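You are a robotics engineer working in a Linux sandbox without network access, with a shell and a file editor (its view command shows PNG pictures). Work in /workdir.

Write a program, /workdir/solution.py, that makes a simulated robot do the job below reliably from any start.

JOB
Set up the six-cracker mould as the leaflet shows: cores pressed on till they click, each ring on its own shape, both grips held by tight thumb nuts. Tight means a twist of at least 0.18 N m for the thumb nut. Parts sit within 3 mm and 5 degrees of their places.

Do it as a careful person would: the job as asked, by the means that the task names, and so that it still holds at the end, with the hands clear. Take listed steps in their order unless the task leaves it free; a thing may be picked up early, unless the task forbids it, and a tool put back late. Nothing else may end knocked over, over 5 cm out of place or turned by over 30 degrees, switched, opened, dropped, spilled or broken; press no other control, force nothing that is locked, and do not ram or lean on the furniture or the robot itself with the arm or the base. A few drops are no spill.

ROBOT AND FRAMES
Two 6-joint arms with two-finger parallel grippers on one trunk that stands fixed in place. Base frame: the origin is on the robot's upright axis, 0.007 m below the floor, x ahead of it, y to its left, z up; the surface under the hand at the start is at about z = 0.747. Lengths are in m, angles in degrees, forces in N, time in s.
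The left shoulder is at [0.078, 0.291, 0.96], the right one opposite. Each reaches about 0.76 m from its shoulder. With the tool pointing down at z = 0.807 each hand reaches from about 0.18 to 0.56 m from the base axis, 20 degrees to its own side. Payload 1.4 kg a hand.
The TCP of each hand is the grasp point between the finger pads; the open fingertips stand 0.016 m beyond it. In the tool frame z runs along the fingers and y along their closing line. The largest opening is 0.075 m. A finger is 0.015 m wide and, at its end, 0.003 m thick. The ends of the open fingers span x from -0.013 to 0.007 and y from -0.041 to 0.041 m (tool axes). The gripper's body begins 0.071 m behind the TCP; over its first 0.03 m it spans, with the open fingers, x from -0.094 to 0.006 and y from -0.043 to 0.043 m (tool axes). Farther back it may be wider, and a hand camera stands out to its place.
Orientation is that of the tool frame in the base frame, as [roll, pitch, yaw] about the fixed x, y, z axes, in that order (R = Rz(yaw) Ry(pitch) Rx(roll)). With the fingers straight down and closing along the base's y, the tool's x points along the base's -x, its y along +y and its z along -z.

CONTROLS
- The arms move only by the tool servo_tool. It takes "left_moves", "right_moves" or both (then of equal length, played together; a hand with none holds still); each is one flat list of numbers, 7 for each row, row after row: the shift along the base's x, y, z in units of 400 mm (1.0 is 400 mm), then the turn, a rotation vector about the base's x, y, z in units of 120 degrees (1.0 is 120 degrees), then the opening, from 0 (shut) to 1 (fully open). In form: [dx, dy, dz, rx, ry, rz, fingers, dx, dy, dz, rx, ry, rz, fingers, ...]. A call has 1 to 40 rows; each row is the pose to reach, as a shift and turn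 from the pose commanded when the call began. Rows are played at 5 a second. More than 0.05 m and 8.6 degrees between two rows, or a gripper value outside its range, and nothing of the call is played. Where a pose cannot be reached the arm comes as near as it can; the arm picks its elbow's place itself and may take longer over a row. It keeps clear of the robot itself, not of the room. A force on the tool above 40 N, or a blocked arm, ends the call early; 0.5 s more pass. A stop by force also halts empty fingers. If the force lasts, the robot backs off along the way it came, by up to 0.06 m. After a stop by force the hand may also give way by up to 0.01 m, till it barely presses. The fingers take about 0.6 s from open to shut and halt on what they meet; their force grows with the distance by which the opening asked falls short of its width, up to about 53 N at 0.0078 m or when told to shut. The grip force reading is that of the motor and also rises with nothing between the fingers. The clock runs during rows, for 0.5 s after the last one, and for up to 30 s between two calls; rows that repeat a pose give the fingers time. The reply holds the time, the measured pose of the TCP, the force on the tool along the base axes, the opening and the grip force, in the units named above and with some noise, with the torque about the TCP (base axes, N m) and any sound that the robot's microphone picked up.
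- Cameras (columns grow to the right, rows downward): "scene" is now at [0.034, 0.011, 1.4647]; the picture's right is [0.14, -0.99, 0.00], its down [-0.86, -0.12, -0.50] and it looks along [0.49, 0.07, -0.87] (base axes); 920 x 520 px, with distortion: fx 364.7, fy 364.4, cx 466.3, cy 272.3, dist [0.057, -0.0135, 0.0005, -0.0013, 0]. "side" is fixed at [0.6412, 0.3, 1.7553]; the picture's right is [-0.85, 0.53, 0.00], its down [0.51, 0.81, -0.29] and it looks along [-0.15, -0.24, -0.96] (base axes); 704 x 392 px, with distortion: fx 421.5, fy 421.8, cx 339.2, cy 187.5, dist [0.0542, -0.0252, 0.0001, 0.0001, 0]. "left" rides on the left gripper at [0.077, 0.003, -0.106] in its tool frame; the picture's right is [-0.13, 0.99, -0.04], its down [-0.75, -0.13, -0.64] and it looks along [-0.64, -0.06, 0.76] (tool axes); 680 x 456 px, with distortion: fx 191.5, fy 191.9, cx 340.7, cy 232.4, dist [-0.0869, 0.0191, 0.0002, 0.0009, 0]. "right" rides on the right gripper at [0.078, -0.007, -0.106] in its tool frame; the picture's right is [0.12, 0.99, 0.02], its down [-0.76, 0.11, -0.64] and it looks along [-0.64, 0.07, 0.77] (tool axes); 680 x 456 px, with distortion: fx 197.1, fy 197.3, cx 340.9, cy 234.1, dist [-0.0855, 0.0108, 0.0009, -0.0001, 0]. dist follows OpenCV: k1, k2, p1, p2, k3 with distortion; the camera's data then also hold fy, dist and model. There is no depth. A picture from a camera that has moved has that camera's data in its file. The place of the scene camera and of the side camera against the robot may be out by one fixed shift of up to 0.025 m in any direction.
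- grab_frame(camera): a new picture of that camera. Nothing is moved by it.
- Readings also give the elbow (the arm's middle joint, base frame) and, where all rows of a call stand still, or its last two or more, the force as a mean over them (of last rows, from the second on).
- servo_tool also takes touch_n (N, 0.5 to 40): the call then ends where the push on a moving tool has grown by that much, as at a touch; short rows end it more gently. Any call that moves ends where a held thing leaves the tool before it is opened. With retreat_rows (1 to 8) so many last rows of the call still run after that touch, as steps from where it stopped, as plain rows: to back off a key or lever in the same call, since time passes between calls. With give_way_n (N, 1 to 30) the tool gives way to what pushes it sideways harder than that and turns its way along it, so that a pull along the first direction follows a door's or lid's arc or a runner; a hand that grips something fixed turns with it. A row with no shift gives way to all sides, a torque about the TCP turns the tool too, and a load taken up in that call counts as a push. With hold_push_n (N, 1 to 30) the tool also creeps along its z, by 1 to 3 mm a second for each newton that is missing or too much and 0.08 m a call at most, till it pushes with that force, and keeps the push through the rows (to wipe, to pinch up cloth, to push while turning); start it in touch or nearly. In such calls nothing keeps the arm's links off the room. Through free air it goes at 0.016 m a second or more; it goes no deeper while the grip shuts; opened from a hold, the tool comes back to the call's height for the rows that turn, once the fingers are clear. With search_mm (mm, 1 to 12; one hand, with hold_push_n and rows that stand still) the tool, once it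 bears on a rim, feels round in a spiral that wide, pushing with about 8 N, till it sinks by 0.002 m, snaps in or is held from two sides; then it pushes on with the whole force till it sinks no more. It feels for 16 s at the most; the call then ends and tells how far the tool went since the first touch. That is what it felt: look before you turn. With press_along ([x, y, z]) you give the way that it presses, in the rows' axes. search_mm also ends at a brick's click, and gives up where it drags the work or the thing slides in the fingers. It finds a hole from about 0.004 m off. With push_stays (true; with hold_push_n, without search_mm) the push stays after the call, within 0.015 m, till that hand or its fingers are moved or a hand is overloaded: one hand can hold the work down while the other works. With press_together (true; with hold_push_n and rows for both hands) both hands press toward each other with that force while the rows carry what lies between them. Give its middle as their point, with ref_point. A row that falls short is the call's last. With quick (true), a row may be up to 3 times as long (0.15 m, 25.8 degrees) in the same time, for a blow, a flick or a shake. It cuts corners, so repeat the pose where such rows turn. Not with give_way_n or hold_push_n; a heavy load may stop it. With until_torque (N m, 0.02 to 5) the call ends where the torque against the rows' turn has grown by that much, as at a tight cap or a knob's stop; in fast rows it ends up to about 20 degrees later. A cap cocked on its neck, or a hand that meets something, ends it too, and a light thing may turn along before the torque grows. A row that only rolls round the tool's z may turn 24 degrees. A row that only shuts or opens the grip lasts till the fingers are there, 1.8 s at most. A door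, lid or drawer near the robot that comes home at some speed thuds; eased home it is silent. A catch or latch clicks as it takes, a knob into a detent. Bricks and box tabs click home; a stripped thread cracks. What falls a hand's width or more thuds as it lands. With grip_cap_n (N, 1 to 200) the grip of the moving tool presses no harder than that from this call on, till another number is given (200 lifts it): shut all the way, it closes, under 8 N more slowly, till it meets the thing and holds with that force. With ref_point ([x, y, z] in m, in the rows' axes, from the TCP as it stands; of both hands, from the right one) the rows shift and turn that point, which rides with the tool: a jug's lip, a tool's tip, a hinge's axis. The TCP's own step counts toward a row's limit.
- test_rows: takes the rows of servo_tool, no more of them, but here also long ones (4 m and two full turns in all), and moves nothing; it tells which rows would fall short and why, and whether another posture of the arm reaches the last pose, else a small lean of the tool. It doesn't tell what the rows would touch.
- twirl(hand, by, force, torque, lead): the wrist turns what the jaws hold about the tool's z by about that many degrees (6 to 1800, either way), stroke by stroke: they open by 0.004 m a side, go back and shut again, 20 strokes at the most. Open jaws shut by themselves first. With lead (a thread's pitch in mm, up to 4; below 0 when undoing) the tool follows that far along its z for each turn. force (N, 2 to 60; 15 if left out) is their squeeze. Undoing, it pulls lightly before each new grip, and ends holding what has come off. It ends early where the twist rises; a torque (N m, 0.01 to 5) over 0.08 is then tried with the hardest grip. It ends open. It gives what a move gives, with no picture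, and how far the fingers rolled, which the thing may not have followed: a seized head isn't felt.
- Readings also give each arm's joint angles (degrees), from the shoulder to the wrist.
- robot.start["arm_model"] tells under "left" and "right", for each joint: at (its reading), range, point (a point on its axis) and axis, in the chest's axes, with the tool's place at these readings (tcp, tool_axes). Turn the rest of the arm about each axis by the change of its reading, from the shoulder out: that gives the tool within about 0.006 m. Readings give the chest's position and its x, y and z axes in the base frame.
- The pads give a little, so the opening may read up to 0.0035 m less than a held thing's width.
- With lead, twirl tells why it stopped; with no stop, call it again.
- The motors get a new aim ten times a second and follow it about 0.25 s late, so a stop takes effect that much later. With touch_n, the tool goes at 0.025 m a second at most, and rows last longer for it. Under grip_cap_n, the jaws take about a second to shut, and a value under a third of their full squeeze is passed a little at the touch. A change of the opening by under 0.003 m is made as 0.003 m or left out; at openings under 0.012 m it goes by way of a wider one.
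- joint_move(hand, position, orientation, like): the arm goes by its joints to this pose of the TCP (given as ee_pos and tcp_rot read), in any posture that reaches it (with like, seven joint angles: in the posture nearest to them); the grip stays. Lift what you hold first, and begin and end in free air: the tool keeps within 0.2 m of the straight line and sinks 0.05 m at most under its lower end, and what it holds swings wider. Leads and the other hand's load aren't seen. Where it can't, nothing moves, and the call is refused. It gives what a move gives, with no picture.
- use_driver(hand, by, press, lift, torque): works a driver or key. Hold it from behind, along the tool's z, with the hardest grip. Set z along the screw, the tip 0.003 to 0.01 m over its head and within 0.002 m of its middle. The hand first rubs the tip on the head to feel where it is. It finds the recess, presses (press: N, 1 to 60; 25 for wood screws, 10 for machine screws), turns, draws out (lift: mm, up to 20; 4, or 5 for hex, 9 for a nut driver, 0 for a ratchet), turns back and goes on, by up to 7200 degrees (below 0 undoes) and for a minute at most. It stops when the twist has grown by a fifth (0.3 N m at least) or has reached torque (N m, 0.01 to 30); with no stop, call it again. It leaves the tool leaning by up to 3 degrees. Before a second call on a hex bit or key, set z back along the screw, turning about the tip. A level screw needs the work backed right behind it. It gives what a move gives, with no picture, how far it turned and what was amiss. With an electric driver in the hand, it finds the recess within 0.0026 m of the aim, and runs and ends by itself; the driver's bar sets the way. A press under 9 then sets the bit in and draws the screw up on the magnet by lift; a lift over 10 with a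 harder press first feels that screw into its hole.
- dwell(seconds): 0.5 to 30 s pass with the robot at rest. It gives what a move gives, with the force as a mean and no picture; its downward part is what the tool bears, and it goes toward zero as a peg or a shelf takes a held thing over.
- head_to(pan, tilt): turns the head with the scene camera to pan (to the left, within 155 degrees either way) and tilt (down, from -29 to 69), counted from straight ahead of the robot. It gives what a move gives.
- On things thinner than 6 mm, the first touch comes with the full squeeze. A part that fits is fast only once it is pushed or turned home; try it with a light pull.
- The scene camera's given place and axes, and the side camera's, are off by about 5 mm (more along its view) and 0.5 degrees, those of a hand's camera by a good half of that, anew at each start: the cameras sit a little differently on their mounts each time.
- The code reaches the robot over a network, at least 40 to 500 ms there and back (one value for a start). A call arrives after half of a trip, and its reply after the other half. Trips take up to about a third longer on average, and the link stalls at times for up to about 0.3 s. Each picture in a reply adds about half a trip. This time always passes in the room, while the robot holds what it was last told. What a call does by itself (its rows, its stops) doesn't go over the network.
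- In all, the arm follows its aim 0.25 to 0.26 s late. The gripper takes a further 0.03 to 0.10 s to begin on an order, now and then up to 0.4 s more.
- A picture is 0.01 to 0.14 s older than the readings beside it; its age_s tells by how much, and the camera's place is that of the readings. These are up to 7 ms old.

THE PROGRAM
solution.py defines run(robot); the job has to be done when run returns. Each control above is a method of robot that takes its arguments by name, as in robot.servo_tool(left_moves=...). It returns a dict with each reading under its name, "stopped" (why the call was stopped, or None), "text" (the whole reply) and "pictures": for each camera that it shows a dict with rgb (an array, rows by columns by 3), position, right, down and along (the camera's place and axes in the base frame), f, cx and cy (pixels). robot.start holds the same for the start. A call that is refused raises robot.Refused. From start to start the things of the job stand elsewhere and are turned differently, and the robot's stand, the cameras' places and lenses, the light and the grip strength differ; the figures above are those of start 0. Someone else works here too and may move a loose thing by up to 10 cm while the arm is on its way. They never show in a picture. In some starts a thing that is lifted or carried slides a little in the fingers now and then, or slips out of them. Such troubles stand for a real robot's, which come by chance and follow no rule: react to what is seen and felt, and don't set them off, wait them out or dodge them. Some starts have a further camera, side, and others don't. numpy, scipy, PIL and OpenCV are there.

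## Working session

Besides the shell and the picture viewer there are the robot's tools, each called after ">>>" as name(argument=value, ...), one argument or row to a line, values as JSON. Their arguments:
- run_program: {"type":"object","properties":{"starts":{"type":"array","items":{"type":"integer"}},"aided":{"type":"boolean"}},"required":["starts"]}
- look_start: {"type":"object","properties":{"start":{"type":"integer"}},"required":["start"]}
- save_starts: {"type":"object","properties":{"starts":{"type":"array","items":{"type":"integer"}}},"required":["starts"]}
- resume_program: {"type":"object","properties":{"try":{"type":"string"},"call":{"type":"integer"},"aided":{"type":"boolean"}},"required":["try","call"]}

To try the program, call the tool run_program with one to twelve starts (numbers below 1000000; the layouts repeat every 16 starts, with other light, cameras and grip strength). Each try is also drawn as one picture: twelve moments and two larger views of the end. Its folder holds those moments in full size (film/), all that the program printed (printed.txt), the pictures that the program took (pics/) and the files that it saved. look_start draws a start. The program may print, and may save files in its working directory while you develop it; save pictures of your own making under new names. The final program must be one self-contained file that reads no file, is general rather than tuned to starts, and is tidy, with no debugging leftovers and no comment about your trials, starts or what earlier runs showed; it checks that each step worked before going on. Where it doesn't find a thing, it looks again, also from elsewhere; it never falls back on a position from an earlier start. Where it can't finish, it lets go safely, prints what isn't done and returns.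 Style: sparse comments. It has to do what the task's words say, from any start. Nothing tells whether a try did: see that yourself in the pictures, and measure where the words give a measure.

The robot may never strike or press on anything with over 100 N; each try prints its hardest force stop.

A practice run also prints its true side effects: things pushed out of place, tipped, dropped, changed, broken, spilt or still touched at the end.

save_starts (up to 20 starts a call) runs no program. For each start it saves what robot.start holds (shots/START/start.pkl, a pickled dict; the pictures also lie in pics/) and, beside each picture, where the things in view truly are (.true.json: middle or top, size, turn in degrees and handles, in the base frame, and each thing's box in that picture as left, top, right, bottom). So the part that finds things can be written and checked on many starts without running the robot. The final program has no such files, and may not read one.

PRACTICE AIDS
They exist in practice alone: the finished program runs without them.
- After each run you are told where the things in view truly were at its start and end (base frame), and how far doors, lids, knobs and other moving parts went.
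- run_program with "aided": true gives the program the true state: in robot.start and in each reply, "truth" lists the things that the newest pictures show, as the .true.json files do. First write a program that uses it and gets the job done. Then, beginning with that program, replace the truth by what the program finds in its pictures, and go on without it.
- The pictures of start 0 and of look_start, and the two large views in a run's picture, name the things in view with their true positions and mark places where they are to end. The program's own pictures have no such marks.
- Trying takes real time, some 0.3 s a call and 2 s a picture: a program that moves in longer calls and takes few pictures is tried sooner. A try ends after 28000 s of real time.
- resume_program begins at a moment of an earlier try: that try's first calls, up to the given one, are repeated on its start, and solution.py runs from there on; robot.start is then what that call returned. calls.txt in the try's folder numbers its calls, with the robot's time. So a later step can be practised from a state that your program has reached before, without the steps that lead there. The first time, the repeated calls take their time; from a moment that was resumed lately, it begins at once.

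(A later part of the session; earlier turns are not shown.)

```bash
cd /workdir && ls -la . dev dev/src dev/exp runs
```

```text
.:
total 64
drwxr-xr-x  7 agent agent  4096 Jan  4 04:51 .
drwxr-xr-x 22 root  root   4096 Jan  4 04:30 ..
drwxr-xr-x  5 agent agent  4096 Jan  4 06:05 dev
drwxr-xr-x  2 agent agent  4096 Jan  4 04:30 pics
drwxr-xr-x 22 agent agent  4096 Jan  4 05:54 runs
drwxr-xr-x 38 agent agent  4096 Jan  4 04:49 shots
-rw-r--r--  1 agent agent 29893 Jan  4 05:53 solution.py
drwxr-xr-x  3 agent agent  4096 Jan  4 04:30 start0

dev:
total 26384
drwxr-xr-x 5 agent agent     4096 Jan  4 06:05 .
drwxr-xr-x 7 agent agent     4096 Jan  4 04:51 ..
drwxr-xr-x 2 agent agent     4096 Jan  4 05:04 __pycache__
-rw-r--r-- 1 agent agent      391 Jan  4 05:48 build.py
-rw-r--r-- 1 agent agent   257674 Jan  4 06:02 c1.pkl
-rw-r--r-- 1 agent agent  1345663 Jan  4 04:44 c1.png
-rw-r--r-- 1 agent agent     1723 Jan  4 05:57 c1.py
-rw-r--r-- 1 agent agent   869839 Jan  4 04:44 c2.png
-rw-r--r-- 1 agent agent     3297 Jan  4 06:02 c2.py
-rw-r--r-- 1 agent agent  1319586 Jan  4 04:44 c3.png
-rw-r--r-- 1 agent agent      295 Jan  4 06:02 c3.py
-rw-r--r-- 1 agent agent     2164 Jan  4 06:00 c4.py
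-rw-r--r-- 1 agent agent      663 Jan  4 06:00 c5.py
-rw-r--r-- 1 agent agent     8457 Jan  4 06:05 c6.pkl
-rw-r--r-- 1 agent agent     1858 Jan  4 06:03 c6.py
-rw-r--r-- 1 agent agent    13461 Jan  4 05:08 cal0.pkl
-rw-r--r-- 1 agent agent     4358 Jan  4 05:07 cal0.py
-rw-r--r-- 1 agent agent     1609 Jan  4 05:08 cal1.py
-rw-r--r-- 1 agent agent     1932 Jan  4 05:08 cal2.py
-rw-r--r-- 1 agent agent      988 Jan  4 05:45 col0.py
-rw-r--r-- 1 agent agent     1826 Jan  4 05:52 common.py
-rw-r--r-- 1 agent agent      226 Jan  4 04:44 crop.py
-rw-r--r-- 1 agent agent      706 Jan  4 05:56 data.py
drwxr-xr-x 2 agent agent     4096 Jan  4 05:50 exp
-rw-r--r-- 1 agent agent      502 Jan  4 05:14 fing0.py
-rw-r--r-- 1 agent agent     1053 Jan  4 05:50 hooks.py
-rw-r--r-- 1 agent agent      391 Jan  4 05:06 j1.py
-rw-r--r-- 1 agent agent     1975 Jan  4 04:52 kin.py
-rw-r--r-- 1 agent agent      790 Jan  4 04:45 kin0.py
-rw-r--r-- 1 agent agent      609 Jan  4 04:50 list.py
-rw-r--r-- 1 agent agent  2902704 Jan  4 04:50 m0.png
-rw-r--r-- 1 agent agent  3338842 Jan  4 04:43 m1.png
-rw-r--r-- 1 agent agent      341 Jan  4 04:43 mont.py
-rw-r--r-- 1 agent agent      549 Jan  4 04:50 o1.py
-rw-r--r-- 1 agent agent     1497 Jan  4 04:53 o2.py
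-rw-r--r-- 1 agent agent      856 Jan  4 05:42 o3.py
-rw-r--r-- 1 agent agent    31745 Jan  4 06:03 prog.py
-rw-r--r-- 1 agent agent     1736 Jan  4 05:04 rob.py
drwxr-xr-x 2 agent agent     4096 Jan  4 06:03 src
-rw-r--r-- 1 agent agent 14375057 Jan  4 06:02 t.png
-rw-r--r-- 1 agent agent  2391716 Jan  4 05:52 t1.png
-rw-r--r-- 1 agent agent      803 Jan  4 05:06 tile.py
-rw-r--r-- 1 agent agent      639 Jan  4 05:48 v0.py
-rw-r--r-- 1 agent agent     1643 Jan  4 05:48 viz.py

dev/exp:
total 12
drwxr-xr-x 2 agent agent 4096 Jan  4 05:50 .
drwxr-xr-x 5 agent agent 4096 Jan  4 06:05 ..
-rw-r--r-- 1 agent agent 2320 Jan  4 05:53 data.py

dev/src:
total 44
drwxr-xr-x 2 agent agent  4096 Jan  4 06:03 .
drwxr-xr-x 5 agent agent  4096 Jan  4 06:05 ..
-rw-r--r-- 1 agent agent  4034 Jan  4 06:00 a_geometry.py
-rw-r--r-- 1 agent agent 15311 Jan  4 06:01 b_vision.py
-rw-r--r-- 1 agent agent  2290 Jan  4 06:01 c_parts.py
-rw-r--r-- 1 agent agent  6254 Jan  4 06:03 d_arm.py
-rw-r--r-- 1 agent agent  3856 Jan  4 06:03 e_calib.py

runs:
total 88
drwxr-xr-x 22 agent agent 4096 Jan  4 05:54 .
drwxr-xr-x  7 agent agent 4096 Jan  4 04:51 ..
drwxr-xr-x  4 agent agent 4096 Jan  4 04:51 003_start0
drwxr-xr-x  4 agent agent 4096 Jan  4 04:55 004_start0
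drwxr-xr-x  4 agent agent 4096 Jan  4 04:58 005_start0
drwxr-xr-x  4 agent agent 4096 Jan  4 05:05 006_start0
drwxr-xr-x  4 agent agent 4096 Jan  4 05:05 006_start16
drwxr-xr-x  4 agent agent 4096 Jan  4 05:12 007_start0
drwxr-xr-x  4 agent agent 4096 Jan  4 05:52 008_start0
drwxr-xr-x  4 agent agent 4096 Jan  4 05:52 008_start2
drwxr-xr-x  4 agent agent 4096 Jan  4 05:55 009_start11
drwxr-xr-x  4 agent agent 4096 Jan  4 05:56 009_start12
drwxr-xr-x  4 agent agent 4096 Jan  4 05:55 009_start13
drwxr-xr-x  4 agent agent 4096 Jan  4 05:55 009_start14
drwxr-xr-x  4 agent agent 4096 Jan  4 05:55 009_start17
drwxr-xr-x  4 agent agent 4096 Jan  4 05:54 009_start2
drwxr-xr-x  4 agent agent 4096 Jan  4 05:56 009_start3
drwxr-xr-x  4 agent agent 4096 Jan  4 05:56 009_start31
drwxr-xr-x  4 agent agent 4096 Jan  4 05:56 009_start4
drwxr-xr-x  4 agent agent 4096 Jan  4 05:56 009_start5
drwxr-xr-x  4 agent agent 4096 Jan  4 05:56 009_start8
drwxr-xr-x  4 agent agent 4096 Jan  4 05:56 009_start9
```

```bash
cd /workdir && cat dev/src/a_geometry.py dev/src/b_vision.py
```

```text
"""Sets up the six-cracker mould: cores, rings, grips and thumb nuts, in the leaflet's order."""
import itertools

import cv2
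import numpy as np
from scipy.ndimage import gaussian_filter1d
from scipy.optimize import least_squares
from scipy.spatial import ConvexHull
from scipy.spatial.transform import Rotation

rad, deg, norm = np.radians, np.degrees, np.linalg.norm
UP = np.array([0.0, 0.0, 1.0])


class Trouble(Exception):
    """A step did not work; it may be tried again."""


# ---------------------------------------------------------------- poses

def rot_x(a):
    c, s = np.cos(a), np.sin(a)
    return np.array([[1, 0, 0], [0, c, -s], [0, s, c]])


def rot_y(a):
    c, s = np.cos(a), np.sin(a)
    return np.array([[c, 0, s], [0, 1, 0], [-s, 0, c]])


def rot_z(a):
    c, s = np.cos(a), np.sin(a)
    return np.array([[c, -s, 0], [s, c, 0], [0, 0, 1]])


def rot(vector):
    return cv2.Rodrigues(np.array(vector, float))[0]


def rotvec(R):
    return Rotation.from_matrix(R).as_rotvec()


def pose(p=(0, 0, 0), R=np.eye(3)):
    T = np.eye(4)
    T[:3, :3], T[:3, 3] = R, p
    return T


def inv(T):
    return pose(-T[:3, :3].T @ T[:3, 3], T[:3, :3].T)


def apply(T, X):
    return np.asarray(X, float) @ T[:3, :3].T + T[:3, 3]


def shifted(T, d):
    return pose(T[:3, 3] + d, T[:3, :3])


def turned(T, vector, about):
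    R = rot(vector)
    return pose(about + R @ (T[:3, 3] - about), R @ T[:3, :3])


def blend(A, B, t):
    return pose(A[:3, 3] + t * (B[:3, 3] - A[:3, 3]), rot(t * rotvec(B[:3, :3] @ A[:3, :3].T)) @ A[:3, :3])


def wrap(a, period=2 * np.pi):
    return (a + period / 2) % period - period / 2


def heading(a):
    return np.array([np.cos(a), np.sin(a), 0.0])


def angle_of(v):
    return np.arctan2(v[1], v[0])


def yaw_of(T):
    return angle_of(T[:, 0])


def tilt_of(T):
    return np.arccos(np.clip(T[2, 2], -1, 1))


def hand_axes(azimuth, lean):
    """Closing line level, camera behind the fingers, which lean towards the azimuth."""
    return rot_z(azimuth) @ rot_y(np.pi - lean)


# ---------------------------------------------------------------- arm kinematics

JOINT_MIN = rad([-148, -88, 2, -88, -88, -118])
JOINT_MAX = rad([173, 118, 175, 88, 88, 118])
UPPER_ARM, FOREARM, WRIST = 0.264, np.array([-0.06, 0, 0.245]), 0.074
TOOL = np.array([0.044, 0, 0.1663])


def arm_root(side):
    return np.array([0.06, -0.3 * side, 0.96])


def chain(side, q):
    """Tool pose, and the axis and a point of each joint."""
    R = rot_z(side * q[0])
    points = [arm_root(side)]
    axes = [side * UP, R[:, 1], R[:, 1], R[:, 1]]
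    for link, angle in (([0.02, 0, 0], q[1]), ([0, 0, UPPER_ARM], q[2]), (FOREARM, q[3])):
        points.append(points[-1] + R @ link)
        R = R @ rot_y(angle)
    points += [points[-1] + WRIST * R[:, 2]] * 2
    axes.append(side * R[:, 0])
    R = R @ rot_x(side * q[4])
    axes.append(side * R[:, 2])
    R = R @ rot_z(side * q[5])
    return pose(points[-1] + R @ TOOL, R), np.array(axes), np.array(points)


def forward(side, q):
    return chain(side, q)[0]


def jacobian(side, q, point):
    _, axes, points = chain(side, q)
    return np.hstack([np.cross(axes, point - points), axes]).T


def inverse(side, T):
    """Elbow-up joint angles for a tool pose, or None where it is too far."""
    w = T[:3, 3] - T[:3, :3] @ TOOL - arm_root(side)
    base = angle_of(w)
    M = rot_z(-base) @ T[:3, :3]
    pitch = np.arctan2(M[0, 2], M[2, 2]) % (2 * np.pi)
    r = np.hypot(w[0], w[1]) - 0.02 - WRIST * np.sin(pitch)
    z = w[2] - WRIST * np.cos(pitch)
    fore = norm(FOREARM)
    c = (r * r + z * z - UPPER_ARM ** 2 - fore ** 2) / (2 * UPPER_ARM * fore)
    if abs(c) > 1:
        return None
    bend = np.arccos(c)
    shoulder = np.arctan2(r, z) - np.arctan2(fore * np.sin(bend), UPPER_ARM + fore * c)
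    elbow = bend + np.arctan2(-FOREARM[0], FOREARM[2])
    return np.array([side * base, shoulder, elbow, pitch - shoulder - elbow,
                     -side * np.arcsin(np.clip(M[1, 2], -1, 1)), side * np.arctan2(M[1, 0], M[1, 1])])


# ---------------------------------------------------------------- shapes

class Prism:
    """Upright prism over a convex outline, hollow if it has a wall."""

    def __init__(self, colour, sides, width, low, high, wall=0.0, length=None, centre=(0, 0), turn=0.0):
        self.colour, self.low, self.high, self.wall = colour, low, high, wall
        angles = turn + 2 * np.pi * np.arange(sides) / sides
        self.normals = np.c_[np.cos(angles), np.sin(angles), np.zeros(sides)]
        half = np.full(sides, width / 2)
        half[1::2] = (length or width) / 2
        self.offsets = half + self.normals[:, :2] @ centre
        self.centre = np.array([*centre, (low + high) / 2])
        self.walls = [(1, self.offsets, self.corners(self.offsets))]
        if wall:
            self.walls.append((-1, self.offsets - wall, self.corners(self.offsets - wall)))
        rim = self.walls[0][2]
        self.points = np.vstack([rim + low * UP, rim + high * UP])
        self.radius = norm(self.points - self.centre, axis=1).max()

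    def corners(self, offsets):
        a, b = np.roll(self.normals, 1, 0), self.normals
        da, db = np.roll(offsets, 1), offsets
        det = a[:, 0] * b[:, 1] - a[:, 1] * b[:, 0]
        return np.c_[(da * b[:, 1] - db * a[:, 1]) / det, (db * a[:, 0] - da * b[:, 0]) / det, 0 * det]

    def silhouette(self, eye, step):
        """Points along the outline seen from eye, and the outward direction across the line of sight."""
        starts, ends, outs = [], [], []
        for sign, offsets, corners in self.walls:
            n = sign * self.normals
            facing = n @ eye > sign * offsets
            following = np.roll(corners, -1, 0)
            for z, cap, seen in ((self.high, UP, eye[2] > self.high), (self.low, -UP, eye[2] < self.low)):
                edge = facing != seen
                starts.append(corners[edge] + z * UP)
                ends.append(following[edge] + z * UP)
                outs.append(n[edge] + cap)
            edge = (facing != np.roll(facing, 1)) & (sign > 0) & (self.high > self.low)
            starts.append(corners[edge] + self.low * UP)
            ends.append(corners[edge] + self.high * UP)
            outs.append((n + np.roll(n, 1, 0))[edge])
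        starts, runs, outs = np.vstack(starts), np.vstack(ends) - np.vstack(starts), np.vstack(outs)
        lengths = norm(np.cross(runs, starts - eye), axis=1) / norm(starts - eye, axis=1) + 1e-9
        total = np.cumsum(lengths)
        s = np.arange(step / 2, total[-1], step)
        i = np.searchsorted(total, s)
        X = starts[i] + runs[i] * (1 - (total[i] - s) / lengths[i])[:, None]
        out = np.cross(runs[i], X - eye)
        return X, out * (np.sign((out * outs[i]).sum(1)) / norm(out, axis=1))[:, None]

    def hit(self, eye, X):
        """Where the rays from eye through X first meet the prism: 1 at X, infinite for a miss."""
        def span(normals, offsets):
            rate = (X - eye) @ normals.T + 1e-15
            t = (offsets - normals @ eye) / rate
            return np.where(rate < 0, t, -np.inf).max(1), np.where(rate > 0, t, np.inf).min(1)

        first, last = span(np.vstack([self.normals, UP, -UP]), np.r_[self.offsets, self.high, -self.low])
        if self.wall:
            enter, leave = span(self.normals, self.offsets - self.wall)
            first = np.where((enter < first) & (first < leave), leave, first)
        return np.where((first <= last) & (first > 0), first, np.inf)

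    def distance(self, X):
        side = (X @ self.normals.T - self.offsets).max(-1)
        if self.wall:
            side = np.maximum(side, -self.wall - side)
        cap = np.maximum(X[..., 2] - self.high, self.low - X[..., 2])
        return np.where((side > 0) & (cap > 0), np.hypot(side, cap), np.maximum(side, cap))


# ---------------------------------------------------------------- pictures

# Each colour is a stretch in (red against green, yellow against blue), as logarithms.
COLOURS = {
    "white": [(0.0, 0.0), (0.02, 0.06)],
    "board": [(0.22, 0.45), (0.28, 0.62)],
    "table": [(-0.30, -0.25), (-0.35, -0.60)],
    "green": [(-0.35, 0.25), (-0.55, 0.65)],
    "pink": [(0.45, -0.05), (1.00, -0.10)],
    "yellow": [(0.12, 1.00), (0.30, 1.50)],
    "brown": [(0.62, 0.45), (0.85, 0.75)],
}
CHROMA_STEP, CHROMA_BINS = 0.025, 160
GAMMA = 1.3


def chroma(rgb, white):
    L = np.log(rgb / white + 8)
    return np.stack([L[..., 0] - L[..., 1], (L[..., 0] + L[..., 1]) / 2 - L[..., 2]], -1)


class Palette:
    """What the colours of the job look like to one camera."""

    def __init__(self):
        self.white = np.ones(3, np.float32)
        self.colours = {name: np.array(ends) for name, ends in COLOURS.items()}
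        self.update()

    def update(self):
        axis = (np.arange(CHROMA_BINS) - CHROMA_BINS / 2 + 0.5) * CHROMA_STEP
        grid = np.stack(np.meshgrid(axis, axis, indexing="ij"), -1)
        far = {}
        for name, (a, b) in self.colours.items():
            t = np.clip((grid - a) @ (b - a) / ((b - a) @ (b - a)), 0, 1)
            far[name] = norm((grid - a - t[..., None] * (b - a)) * [1.4, 1], axis=-1)
        self.tables = {}
        for name, own in far.items():
            other = np.min([d for n, d in far.items() if n != name], 0)
            self.tables[name] = np.clip(0.5 + 1.2 * (other - own) / (other + own + 1e-6), 0, 1).astype(np.float32).ravel()


class View:
    """A picture and the pose of its camera. Pixels that the robot itself hides are blind."""

    def __init__(self, picture, T, palette):
        self.rgb = np.asarray(picture["rgb"], np.float32)
        self.T, self.palette = T, palette
        self.focal = np.array([picture["f"], picture.get("fy", picture["f"])])
        self.middle = np.array([picture["cx"], picture["cy"]])
        self.dist = np.array(picture.get("dist", np.zeros(5)), float)
        self.blind = np.zeros(self.rgb.shape[:2], np.float32)
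        self.maps, self.bins = {}, None

    @property
    def eye(self):
        return self.T[:3, 3]

    def project(self, X):
        c = (X - self.eye) @ self.T[:3, :3]
        depth = np.maximum(c[..., 2], 1e-4)
        x, y = c[..., 0] / depth, c[..., 1] / depth
        k1, k2, p1, p2, k3 = self.dist
        r = np.minimum(x * x + y * y, 6.0)
        g = 1 + r * (k1 + r * (k2 + r * k3))
        u = np.stack([x * g + 2 * p1 * x * y + p2 * (r + 2 * x * x), y * g + 2 * p2 * x * y + p1 * (r + 2 * y * y)], -1)
        return np.where((r < 6)[..., None], u, 9 * u / norm(u + 1e-9, axis=-1, keepdims=True)) * self.focal + self.middle

    def on_level(self, pixels, z):
        """The points at height z that these pixels show."""
        u = (np.array(pixels, float).reshape(-1, 1, 2) - self.middle) / self.focal
        rays = np.c_[cv2.undistortPoints(u, np.eye(3), self.dist)[:, 0], np.ones(len(u))] @ self.T[:3, :3].T
        return self.eye + rays * ((z - self.eye[2]) / np.minimum(rays[:, 2], -0.02))[:, None]

    def pixel_size(self, point):
        return norm(point - self.eye) / self.focal[0]

    def sample(self, image, pixels, outside=0.0):
        grid = pixels.astype(np.float32).reshape(-1, pixels.shape[-2], 2)
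        if not grid.size:
            return np.zeros(pixels.shape[:-1] + image.shape[2:], np.float32)
        values = cv2.remap(image, grid, None, cv2.INTER_LINEAR, borderValue=outside)
        return values.reshape(pixels.shape[:-1] + image.shape[2:])

    def sees(self, pixels):
        return self.sample(self.blind, pixels, 1.0) < 0.01

    def likeness(self, colour):
        """For each pixel, from 0 to 1, how much it has that colour."""
        if self.bins is None:
            cell = np.clip(chroma(self.rgb, self.palette.white) / CHROMA_STEP + CHROMA_BINS / 2, 0, CHROMA_BINS - 1)
            self.bins = cell[..., 0].astype(int) * CHROMA_BINS + cell[..., 1].astype(int)
        if colour not in self.maps:
            self.maps[colour] = self.palette.tables[colour][self.bins]
            if colour == "white":
                self.maps[colour] *= np.clip(self.rgb[..., 1] / 30 - 1, 0, 1)
        return self.maps[colour]

    def repaint(self):
        self.maps, self.bins = {}, None

    def hide(self, X, margin):
        """Blinds the convex body with these corners."""
        between = np.linspace(X[:, None], X[None], 9).reshape(-1, 3)
        local = (between - self.eye) @ self.T[:3, :3]
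        ahead = between[2.3 * local[:, 2] > norm(local[:, :2], axis=1)]
        if len(ahead) < 3:
            return
        hull = cv2.convexHull(self.project(ahead).round().astype(np.int32))
        cv2.fillConvexPoly(self.blind, hull, 1.0)
        cv2.polylines(self.blind, [hull], True, 1.0, 2 * margin)

    def blobs(self, colour, least):
        count, _, stats, centres = cv2.connectedComponentsWithStats(
            ((self.likeness(colour) > 0.5) & (self.blind == 0)).astype(np.uint8))
        keep = [i for i in range(1, count) if stats[i, cv2.CC_STAT_AREA] >= least]
        return centres[keep], stats[keep, cv2.CC_STAT_AREA]


# ---------------------------------------------------------------- fitting shapes to pictures

def outline(view, shape, T, others=(), gap=2.5):
    """The visible outline of a shape at pose T: points and directions in its own frame, and colours."""
    eye = apply(inv(T), view.eye)
    parts = []
    for prism in shape:
        size = view.pixel_size(apply(T, prism.centre))
        X, out = prism.silhouette(eye, max(gap * size, prism.radius / 12))
        if prism.wall:
            keep = np.isinf(prism.hit(eye, X + 1.5 * size * out))
            X, out = X[keep], out[keep]
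        parts.append((X, out * size, np.full(len(X), prism.colour, object)))
    X, out, colours = (np.concatenate(p) for p in zip(*parts))
    world = apply(T, X - out)
    sight = world - view.eye
    keep = np.ones(len(X), bool)
    for other, place in others:
        local, local_eye = apply(inv(place), world), apply(inv(place), view.eye)
        for prism in other:
            near = norm(np.cross(apply(place, prism.centre) - view.eye, sight), axis=1) < prism.radius * norm(sight, axis=1)
            if near.any():
                keep[near] &= prism.hit(local_eye, local[near]) > 1
    return X[keep], out[keep], colours[keep]


def contrast(view, edge, T, shifts=np.zeros((1, 3)), depth=1.5):
    """How well an outline parts its colour from the rest, for each shift; and the share that is in view."""
    X, out, colours = edge
    total, seen = np.zeros(len(shifts)), np.zeros(len(shifts))
    for colour in set(colours):
        own = colours == colour
        inner, outer = (view.project(apply(T, X[own] + s * depth * out[own]) + shifts[:, None]) for s in (-1, 1))
        visible = view.sees(inner) & view.sees(outer)
        like = view.likeness(colour)
        total += ((view.sample(like, inner) - view.sample(like, outer)) * visible).sum(1)
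        seen += visible.sum(1)
    return total / np.maximum(seen, 0.5 * len(X) + 1), seen / (len(X) + 1e-9)


def search(view, shape, poses, radius, others=()):
    """The best of these poses, each shifted level by up to radius."""
    size = view.pixel_size(poses[0][:3, 3])
    step = max(1.5 * size, radius / 10)
    axis = np.arange(-np.ceil(radius / step), np.ceil(radius / step) + 1) * step
    shifts = np.array([(x, y, 0) for x in axis for y in axis if np.hypot(x, y) <= radius + step / 2])
    found = []
    for T in poses:
        scores = contrast(view, outline(view, shape, T, others, 4), T, shifts, max(1.5, 0.8 * step / size))[0]
        found.append((scores.max(), shifted(T, shifts[scores.argmax()])))
    return sorted(found, key=lambda f: -f[0])


def find_edges(view, edge, T, reach):
    """Looks for the true edge across each point of an outline, up to reach pixels away."""
    X, out, colours = edge
    at = view.project(apply(T, X))
    along = view.project(apply(T, X + 0.1 * np.cross(out, (X - apply(inv(T), view.eye))) / norm(T[:3, 3] - view.eye))) - at
    across = np.c_[along[:, 1], -along[:, 0]] / (norm(along, axis=1, keepdims=True) + 1e-12)
    across *= np.sign(((view.project(apply(T, X + out)) - at) * across).sum(1))[:, None]
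    steps = np.arange(-reach - 5, reach + 5.1, 0.5)
    lines = at[:, None] + steps[:, None] * across[:, None]
    like = np.zeros(lines.shape[:2])
    for colour in set(colours):
        like[colours == colour] = view.sample(view.likeness(colour), lines[colours == colour])
    sums = np.cumsum(like, 1)
    middle = np.arange(10, len(steps) - 10)
    drop = (sums[:, middle - 1] - sums[:, middle - 6] - sums[:, middle + 5] + sums[:, middle]) / 5
    best = (drop * (1 - 0.3 * (steps[middle] / reach) ** 2)).argmax(1)
    rows = np.arange(len(X))
    near = middle[best][:, None] + np.arange(-10, 11)
    window = lines[rows[:, None], near]
    rgb = view.sample(view.rgb, window) ** GAMMA * 255 ** (1 - GAMMA)

    # The edge is placed by the part of the inner colour that shading of the outer one cannot produce.
    inner, outer = rgb[:, 4:7].mean(1), rgb[:, -6:-2].mean(1) + 1
    shade = outer / norm(outer, axis=1, keepdims=True)
    brighter = ((inner - outer) * shade).sum(1, keepdims=True) * shade
    hue = inner - outer - brighter
    signal = hue + brighter / (1 + (norm(hue, axis=1, keepdims=True) / 6) ** 4)
    slope = -gaussian_filter1d(np.einsum("nsc,nc->ns", rgb, signal), 1.6, order=1, mode="nearest")
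    peak = slope[:, 6:-6].argmax(1) + 6
    before, top, after = (slope[rows, peak + i] for i in (-1, 0, 1))
    where = steps[near[rows, peak]] + 0.25 * (after - before) / np.maximum(2 * top - before - after, 1e-6)
    good = (drop[rows, best] > 0.35) & view.sees(window[:, 6:-6]).all(1) & (top >= np.maximum(before, after))
    return X[good], (at + where[:, None] * across)[good], across[good]


def twisted(T, d):
    return pose(T[:3, 3] + d[:3], rot(d[3:]) @ T[:3, :3])


def difference(A, B):
    return np.r_[A[:3, 3] - B[:3, 3], rotvec(A[:3, :3] @ B[:3, :3].T)]


class Fit:
    """Pose of a shape fitted to the edges in some views, held near a prior by sigma (shift, then turn)."""

    def __init__(self, views, shape, T, sigma, others=(), reaches=(5, 3, 2), prior=None):
        prior, stiffness = T if prior is None else prior, np.diag(1 / np.array(sigma, float) ** 2)
        for reach in reaches:
            edges = [outline(view, shape, T, others) for view in views]
            marks = [find_edges(view, edge, T, reach) for view, edge in zip(views, edges)]

            def misses(P):
                return np.concatenate([((v.project(apply(P, X)) - at) * n).sum(1) for v, (X, at, n) in zip(views, marks)])

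            for _ in range(3):
                miss = misses(T)
                J = np.stack([misses(twisted(T, 1e-5 * d)) - miss for d in np.eye(6)], 1) / 1e-5
                weight = 1 / (1 + (miss / (0.25 * reach)) ** 2) / (0.5 * reach) ** 2
                self.information = J.T @ (J * weight[:, None])
                T = twisted(T, -np.linalg.solve(self.information + stiffness,
                                                J.T @ (weight * miss) + stiffness @ difference(T, prior)))
        self.T = T
        self.count = int((abs(miss) < 0.8).sum())
        self.share = self.count / (sum(len(edge[0]) for edge in edges) + 1e-9)
        self.score, self.seen = np.mean([contrast(v, edge, T) for v, edge in zip(views, edges)], 0)[:, 0]
```

```bash
cd /workdir && cat dev/src/c_parts.py dev/src/d_arm.py dev/src/e_calib.py
```

```text
# ---------------------------------------------------------------- the parts, at their nominal size

PAD_PLACES = [("green", 0.040, 0.078), ("pink", 0.040, 0.0), ("yellow", 0.040, -0.078),
              ("yellow", -0.040, 0.078), ("pink", -0.040, 0.0), ("green", -0.040, -0.078)]
SIDES = {"green": 4, "pink": 6, "yellow": 32}
PAD_WIDTH = {"green": 0.0408, "pink": 0.0429, "yellow": 0.0444}
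PAD_TURN = {"green": 0.0, "pink": np.pi / 6, "yellow": 0.0}


def pad_tops(k):
    """The coloured tops, in the plate's frame: origin between them, x away from the robot."""
    return [Prism(c, SIDES[c], k * PAD_WIDTH[c], 0, 0, centre=(k * x, k * y), turn=PAD_TURN[c]) for c, x, y in PAD_PLACES]


def find_plate(view, z, k, slack, others=()):
    """Pose of the plate from any two of its pads, or None. slack: how wrong the camera's pose may be, about 0.1 to 1."""
    shape, spots = pad_tops(k), {}
    for colour in SIDES:
        centres, areas = view.blobs(colour, 25)
        places = view.on_level(centres, z) if len(centres) else np.zeros((0, 3))
        spots[colour] = [p for p, a in zip(places, areas) if 0.1 < a * (view.pixel_size(p) / 0.04) ** 2 < 4]
    guesses = []
    for (c1, *p1), (c2, *p2) in itertools.combinations(PAD_PLACES, 2):
        model = k * np.array([p1 + [0], p2 + [0]])
        for a, b in itertools.product(spots[c1], spots[c2]):
            stretch = norm(b - a) / norm(model[1] - model[0])
            R = rot_z(angle_of(b - a) - angle_of(model[1] - model[0]))
            if abs(stretch - 1) < 0.1 + 0.25 * slack and R[0, 0] > 0:
                origin = (a + b) / 2 - stretch * R @ model.mean(0)
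                pads = [(c, origin + stretch * k * R @ [x, y, 0]) for c, x, y in PAD_PLACES]
                support = sum(max([0] + [1 - norm(p - s) / 0.025 for s in spots[c]]) for c, p in pads)
                guesses.append((support, pose(view.eye + (origin - view.eye) / stretch, R)))
    sigma = [0.05, 0.05, 0.05, 0.08 * slack, 0.08 * slack, 0.2]
    reaches = (10, 7, 5, 3, 2) if slack > 0.5 else (5, 3, 2)
    fits = [Fit([view], shape, T, sigma, others, reaches) for support, T in sorted(guesses, key=lambda g: -g[0])[:3] if support > 2.4]
    best = max(fits, key=lambda f: f.share, default=None)
    return best if best and best.share > 0.35 else None


# ---------------------------------------------------------------- arms

STIFFNESS = np.array([80.0, 80, 80, 10, 10, 10])
FULL_GAP = 0.075
FINGER = np.array([(0.007, 0, 0.015), (-0.004, 0, 0.015), (0.007, 0.003, 0.015), (0.009, 0.022, -0.057),
                   (0.009, 0.023, -0.072), (0.009, 0, -0.072), (-0.06, 0, -0.07), (-0.06, 0.023, -0.07)])
PALM = np.array(list(itertools.product((0.008, -0.09), (-0.045, 0.045), (-0.068, -0.11))))
WRIST_BLOCK = np.array(list(itertools.product((-0.012, -0.075), (-0.032, 0.032), (-0.10, -0.19))))


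def weight_torques(side, q):
    """Rough torque of gravity on the pitching joints and the wrist."""
    upper, fore, hand = q[1], q[1] + q[2], q[1] + q[2] + q[3]
    wrist = 1.3 * np.sin(hand) - 0.07 * np.cos(hand)
    elbow = wrist + 4.1 * np.sin(fore - 0.24)
    return np.array([0, elbow + 7 * np.sin(upper), elbow, wrist, 0.5 * np.sin(q[4]) * np.cos(np.pi - hand) * -1, 0])


def camera_pose(picture):
    u, _, v = np.linalg.svd(np.array([picture["right"], picture["down"], picture["along"]], float).T)
    return pose(picture["position"], u @ v)


def servo(paths, **options):
    """Plays a list of joint aims for each of one or two arms."""
    arms = list(paths)
    for first in range(0, len(paths[arms[0]]), 40):
        moves = {arm.name + "_moves": arm.rows(paths[arm][first:first + 40]) for arm in arms}
        reply = arms[0].robot.servo_tool(**moves, **options)
        for arm in arms:
            arm.aim = np.array(paths[arm][first:first + 40][-1])
            arm.read(reply)
            if reply["stopped"]:
                arm.aim, arm.aim_known = arm.q.copy(), False
        if reply["stopped"]:
            break
    return reply


class Arm:
    """One arm. Its joints are soft: aim is what they are told, q what the motors read, tool where the hand truly is."""

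    def __init__(self, robot, name):
        self.robot, self.name, self.side = robot, name, {"left": -1, "right": 1}[name]
        self.root = arm_root(self.side)
        self.errors = np.zeros(24)
        self.palette, self.mount = Palette(), None
        self.read(robot.start)
        self.aim, self.aim_known = self.q.copy(), False
        self.opening = min(self.gap, FULL_GAP)

    def read(self, reply):
        def value(key):
            return np.array(reply[f"{self.name}_{key}"], float)

        q = rad(np.delete(value("joint angles"), 2) - [0, 0, 0, 0, 90, 0])
        T = pose(value("ee_pos"), Rotation.from_euler("xyz", value("tcp_rot"), degrees=True).as_matrix())
        weight = np.array([10.0, 10, 10, 1, 1, 1])
        A = np.vstack([jacobian(self.side, q, T[:3, 3]) * weight[:, None], np.eye(6)])
        self.q = q + np.linalg.lstsq(A, np.r_[weight * difference(T, forward(self.side, q)), np.zeros(6)], rcond=None)[0]
        self.gap = float(value("finger_gap"))

    @property
    def drive(self):
        return np.clip((self.aim - self.q) / rad(0.1), -1, 1)

    @property
    def camera_mount(self):
        return twisted(self.mount, self.errors[6:12])

    def joint_error(self, q, drive):
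        """True angles minus readings: offsets, backlash and bending under the arm's weight."""
        offset, _, backlash, bending = self.errors.reshape(4, 6)
        return offset - backlash * drive + bending * weight_torques(self.side, q)

    def true_pose(self, q, drive):
        return forward(self.side, q + self.joint_error(q, drive))

    @property
    def tool(self):
        return self.true_pose(self.q, self.drive)

    def bearing(self, point):
        return angle_of(point[:3] - self.root)

    def distance(self, point):
        return norm((point[:3] - self.root)[:2])

    def joints_for(self, T, spare=0.0):
        q = inverse(self.side, T)
        if q is None or q[2] < rad(24) + 2 * spare:
            return None
        q = q - self.joint_error(q, 0)
        return q if (q > JOINT_MIN + spare).all() and (q < JOINT_MAX - spare).all() else None

    def rows(self, path):
        start = forward(self.side, self.aim)
        steps = [difference(forward(self.side, q), start) for q in path]
        return [float(x) for d in steps for x in (*d[:3] / 0.4, *deg(d[3:]) / 120, self.opening / FULL_GAP)]

    def paced(self, curve, speed):
        """Joint aims along curve(0..1), at up to speed metres a second and easing in and out."""
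        poses = [forward(self.side, curve(t)) for t in np.linspace(0, 1, 9)]
        steps = np.array([difference(b, a) for a, b in zip(poses, poses[1:])])
        length = 8 * max(norm(steps[:, :3], axis=1).max(), 0.3 * norm(steps[:, 3:], axis=1).max())
        count = int(np.ceil(1.25 * length / (0.2 * speed))) + 1
        times = np.arange(1, count + 1) / count
        return [curve(t - 0.25 * np.sin(2 * np.pi * t) / (2 * np.pi)) for t in times]

    def reset_aim(self):
        """After a stop the aim is unknown; a joint move to where the arm stands sets it anew."""
        if self.aim_known:
            return
        T = forward(self.side, self.q)
        try:
            reply = self.robot.joint_move(hand=self.name, position=T[:3, 3].tolist(),
                                          orientation=Rotation.from_matrix(T[:3, :3]).as_euler("xyz", degrees=True).tolist())
        except self.robot.Refused:
            return
        self.aim, self.aim_known = self.q.copy(), not reply["stopped"]
        self.read(reply)

    def swing(self, q, speed=0.2):
        self.reset_aim()
        start = self.aim.copy()
        return servo({self: self.paced(lambda t: start + t * (q - start), speed)})

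    def shoot(self):
        picture = self.robot.grab_frame(camera=self.name)["pictures"][self.name]
        if self.mount is None:
            self.mount = inv(forward(self.side, self.q)) @ camera_pose(picture)
        return picture, self.q, self.drive, self.gap

    def view(self, picture, q, drive, gap):
        tool = self.true_pose(q, drive)
        view = View(picture, tool @ self.camera_mount, self.palette)
        view.tool = tool
        for side in (-1, 1):
            view.hide(apply(tool, (FINGER + [0, gap / 2, 0]) * [1, side, 1]), 2)
        for block in (PALM, WRIST_BLOCK):
            view.hide(apply(tool, block), 4)
        return view

    def look(self):
        return self.view(*self.shoot())


# ---------------------------------------------------------------- self-calibration on the plate

FINGER_TIP = np.array([0.0046, 0.0011, 0.0140])
ARM_SIGMA = np.r_[rad([1, 1, 1, 3, 3, 3]), [0.003] * 3, rad([0.35] * 3), rad([0.15, 0.02, 0.02, 0.05, 0.15, 0.1]),
                  rad([0.001, 0.02, 0.05, 0.25, 0.15, 0.001])]


def finger_tips(gap):
    return (FINGER_TIP + [0, gap / 2, 0]) * [[1, -1, 1], [1, 1, 1]]


def find_finger_tips(views, gap):
    """Pixels of the two open finger tips: they are what stays dark in all the views."""
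    view, found = views[0], []
    for tip, root in zip(finger_tips(gap), finger_tips(gap + 0.008) - [0.004, 0, 0.033]):
        a, b = view.project(apply(view.tool, [tip, root]))
        unit = (a - b) / norm(a - b) * view.focal[0] / 200
        along, across = np.arange(-22, 16, 0.2), np.arange(-20, 20, 0.2)
        grid = a + along[:, None, None] * unit + across[:, None] * [-unit[1], unit[0]]
        patch = np.percentile([v.sample(v.rgb, grid)[..., 1] for v in views], 70, axis=0)
        dark = patch < (np.percentile(patch[:40], 15) + np.median(patch[-50:])) / 2
        labels = cv2.connectedComponents(dark.astype(np.uint8))[1]
        finger = labels == np.bincount(labels[0], dark[0], 2).argmax()
        end = np.nonzero(finger.any(1))[0].max()
        if not 15 <= end < len(along) - 5:
            return None
        found.append(grid[end, int(round(np.nonzero(finger[end - 15:end + 1])[1].mean()))])
    return np.array(found)


class Sighting:
    """The plate as a hand's camera saw it, and the joint readings at that time."""

    def __init__(self, arm, shot, view, fit, k):
        self.arm, self.q, self.drive = arm, shot[1], shot[2]
        self.seen = inv(view.T) @ fit.T
        self.seen[:3, 3] /= k
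        axes = np.kron(np.eye(2), view.T[:3, :3])
        lever = np.eye(6)
        lever[:3, 3:] = -np.cross(np.eye(3), self.seen[:3, 3])
        spread = np.linalg.inv(6 * axes.T @ fit.information @ axes + 1e-3 * np.eye(6))
        self.weight = np.linalg.inv(np.linalg.cholesky(spread + lever @ np.diag([5e-4] * 3 + [2e-3] * 3) ** 2 @ lever.T))

    def miss(self, plate, k):
        camera = self.arm.true_pose(self.q, self.drive) @ self.arm.camera_mount
        return self.weight @ difference(inv(camera) @ plate, pose(k * self.seen[:3, 3], self.seen[:3, :3]))


def calibrate(sightings, tips, plate):
    """Fits the errors of the arms and their cameras; returns the plate's pose and the scale of the parts."""
    arms = list({s.arm: None for s in sightings})

    def misses(x, arm):
        arm.errors = x[5:].reshape(len(arms), -1)[arms.index(arm)]
        rows = [s.miss(pose(x[:3], rot_z(x[3])), x[4]) for s in sightings if s.arm is arm]
        if arm in tips:
            lens, gap, pixels = tips[arm]
            rows.append((lens.project(apply(lens.T @ inv(arm.camera_mount), finger_tips(gap))) - pixels).ravel() / 0.5)
        return np.concatenate(rows)

    x = np.r_[plate[:3, 3], yaw_of(plate), 1.0, np.zeros(len(ARM_SIGMA) * len(arms))]
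    mean, stiffness = x.copy(), np.diag(np.r_[[0.1] * 5, np.tile(ARM_SIGMA, len(arms))] ** -2.0)
    for softness in (1000, 30, 8, 3, 3, 3):
        A, b = stiffness.copy(), stiffness @ (x - mean)
        for i, arm in enumerate(arms):
            own = np.r_[:5, 5 + i * len(ARM_SIGMA) + np.arange(len(ARM_SIGMA))]
            miss = misses(x, arm)
            J = np.stack([misses(x + 1e-6 * d, arm) - miss for d in np.eye(len(x))[own]], 1) / 1e-6
            weight = 1 / (1 + (miss / softness) ** 2)
            A[np.ix_(own, own)] += J.T @ (J * weight[:, None])
            b[own] += J.T @ (weight * miss)
        x = x - np.linalg.solve(A, b)
    if max(np.median(abs(misses(x, arm))) for arm in arms) > 2:
        raise Trouble("the hands' cameras disagree with the joints")
    return pose(x[:3], rot_z(x[3])), x[4]
```

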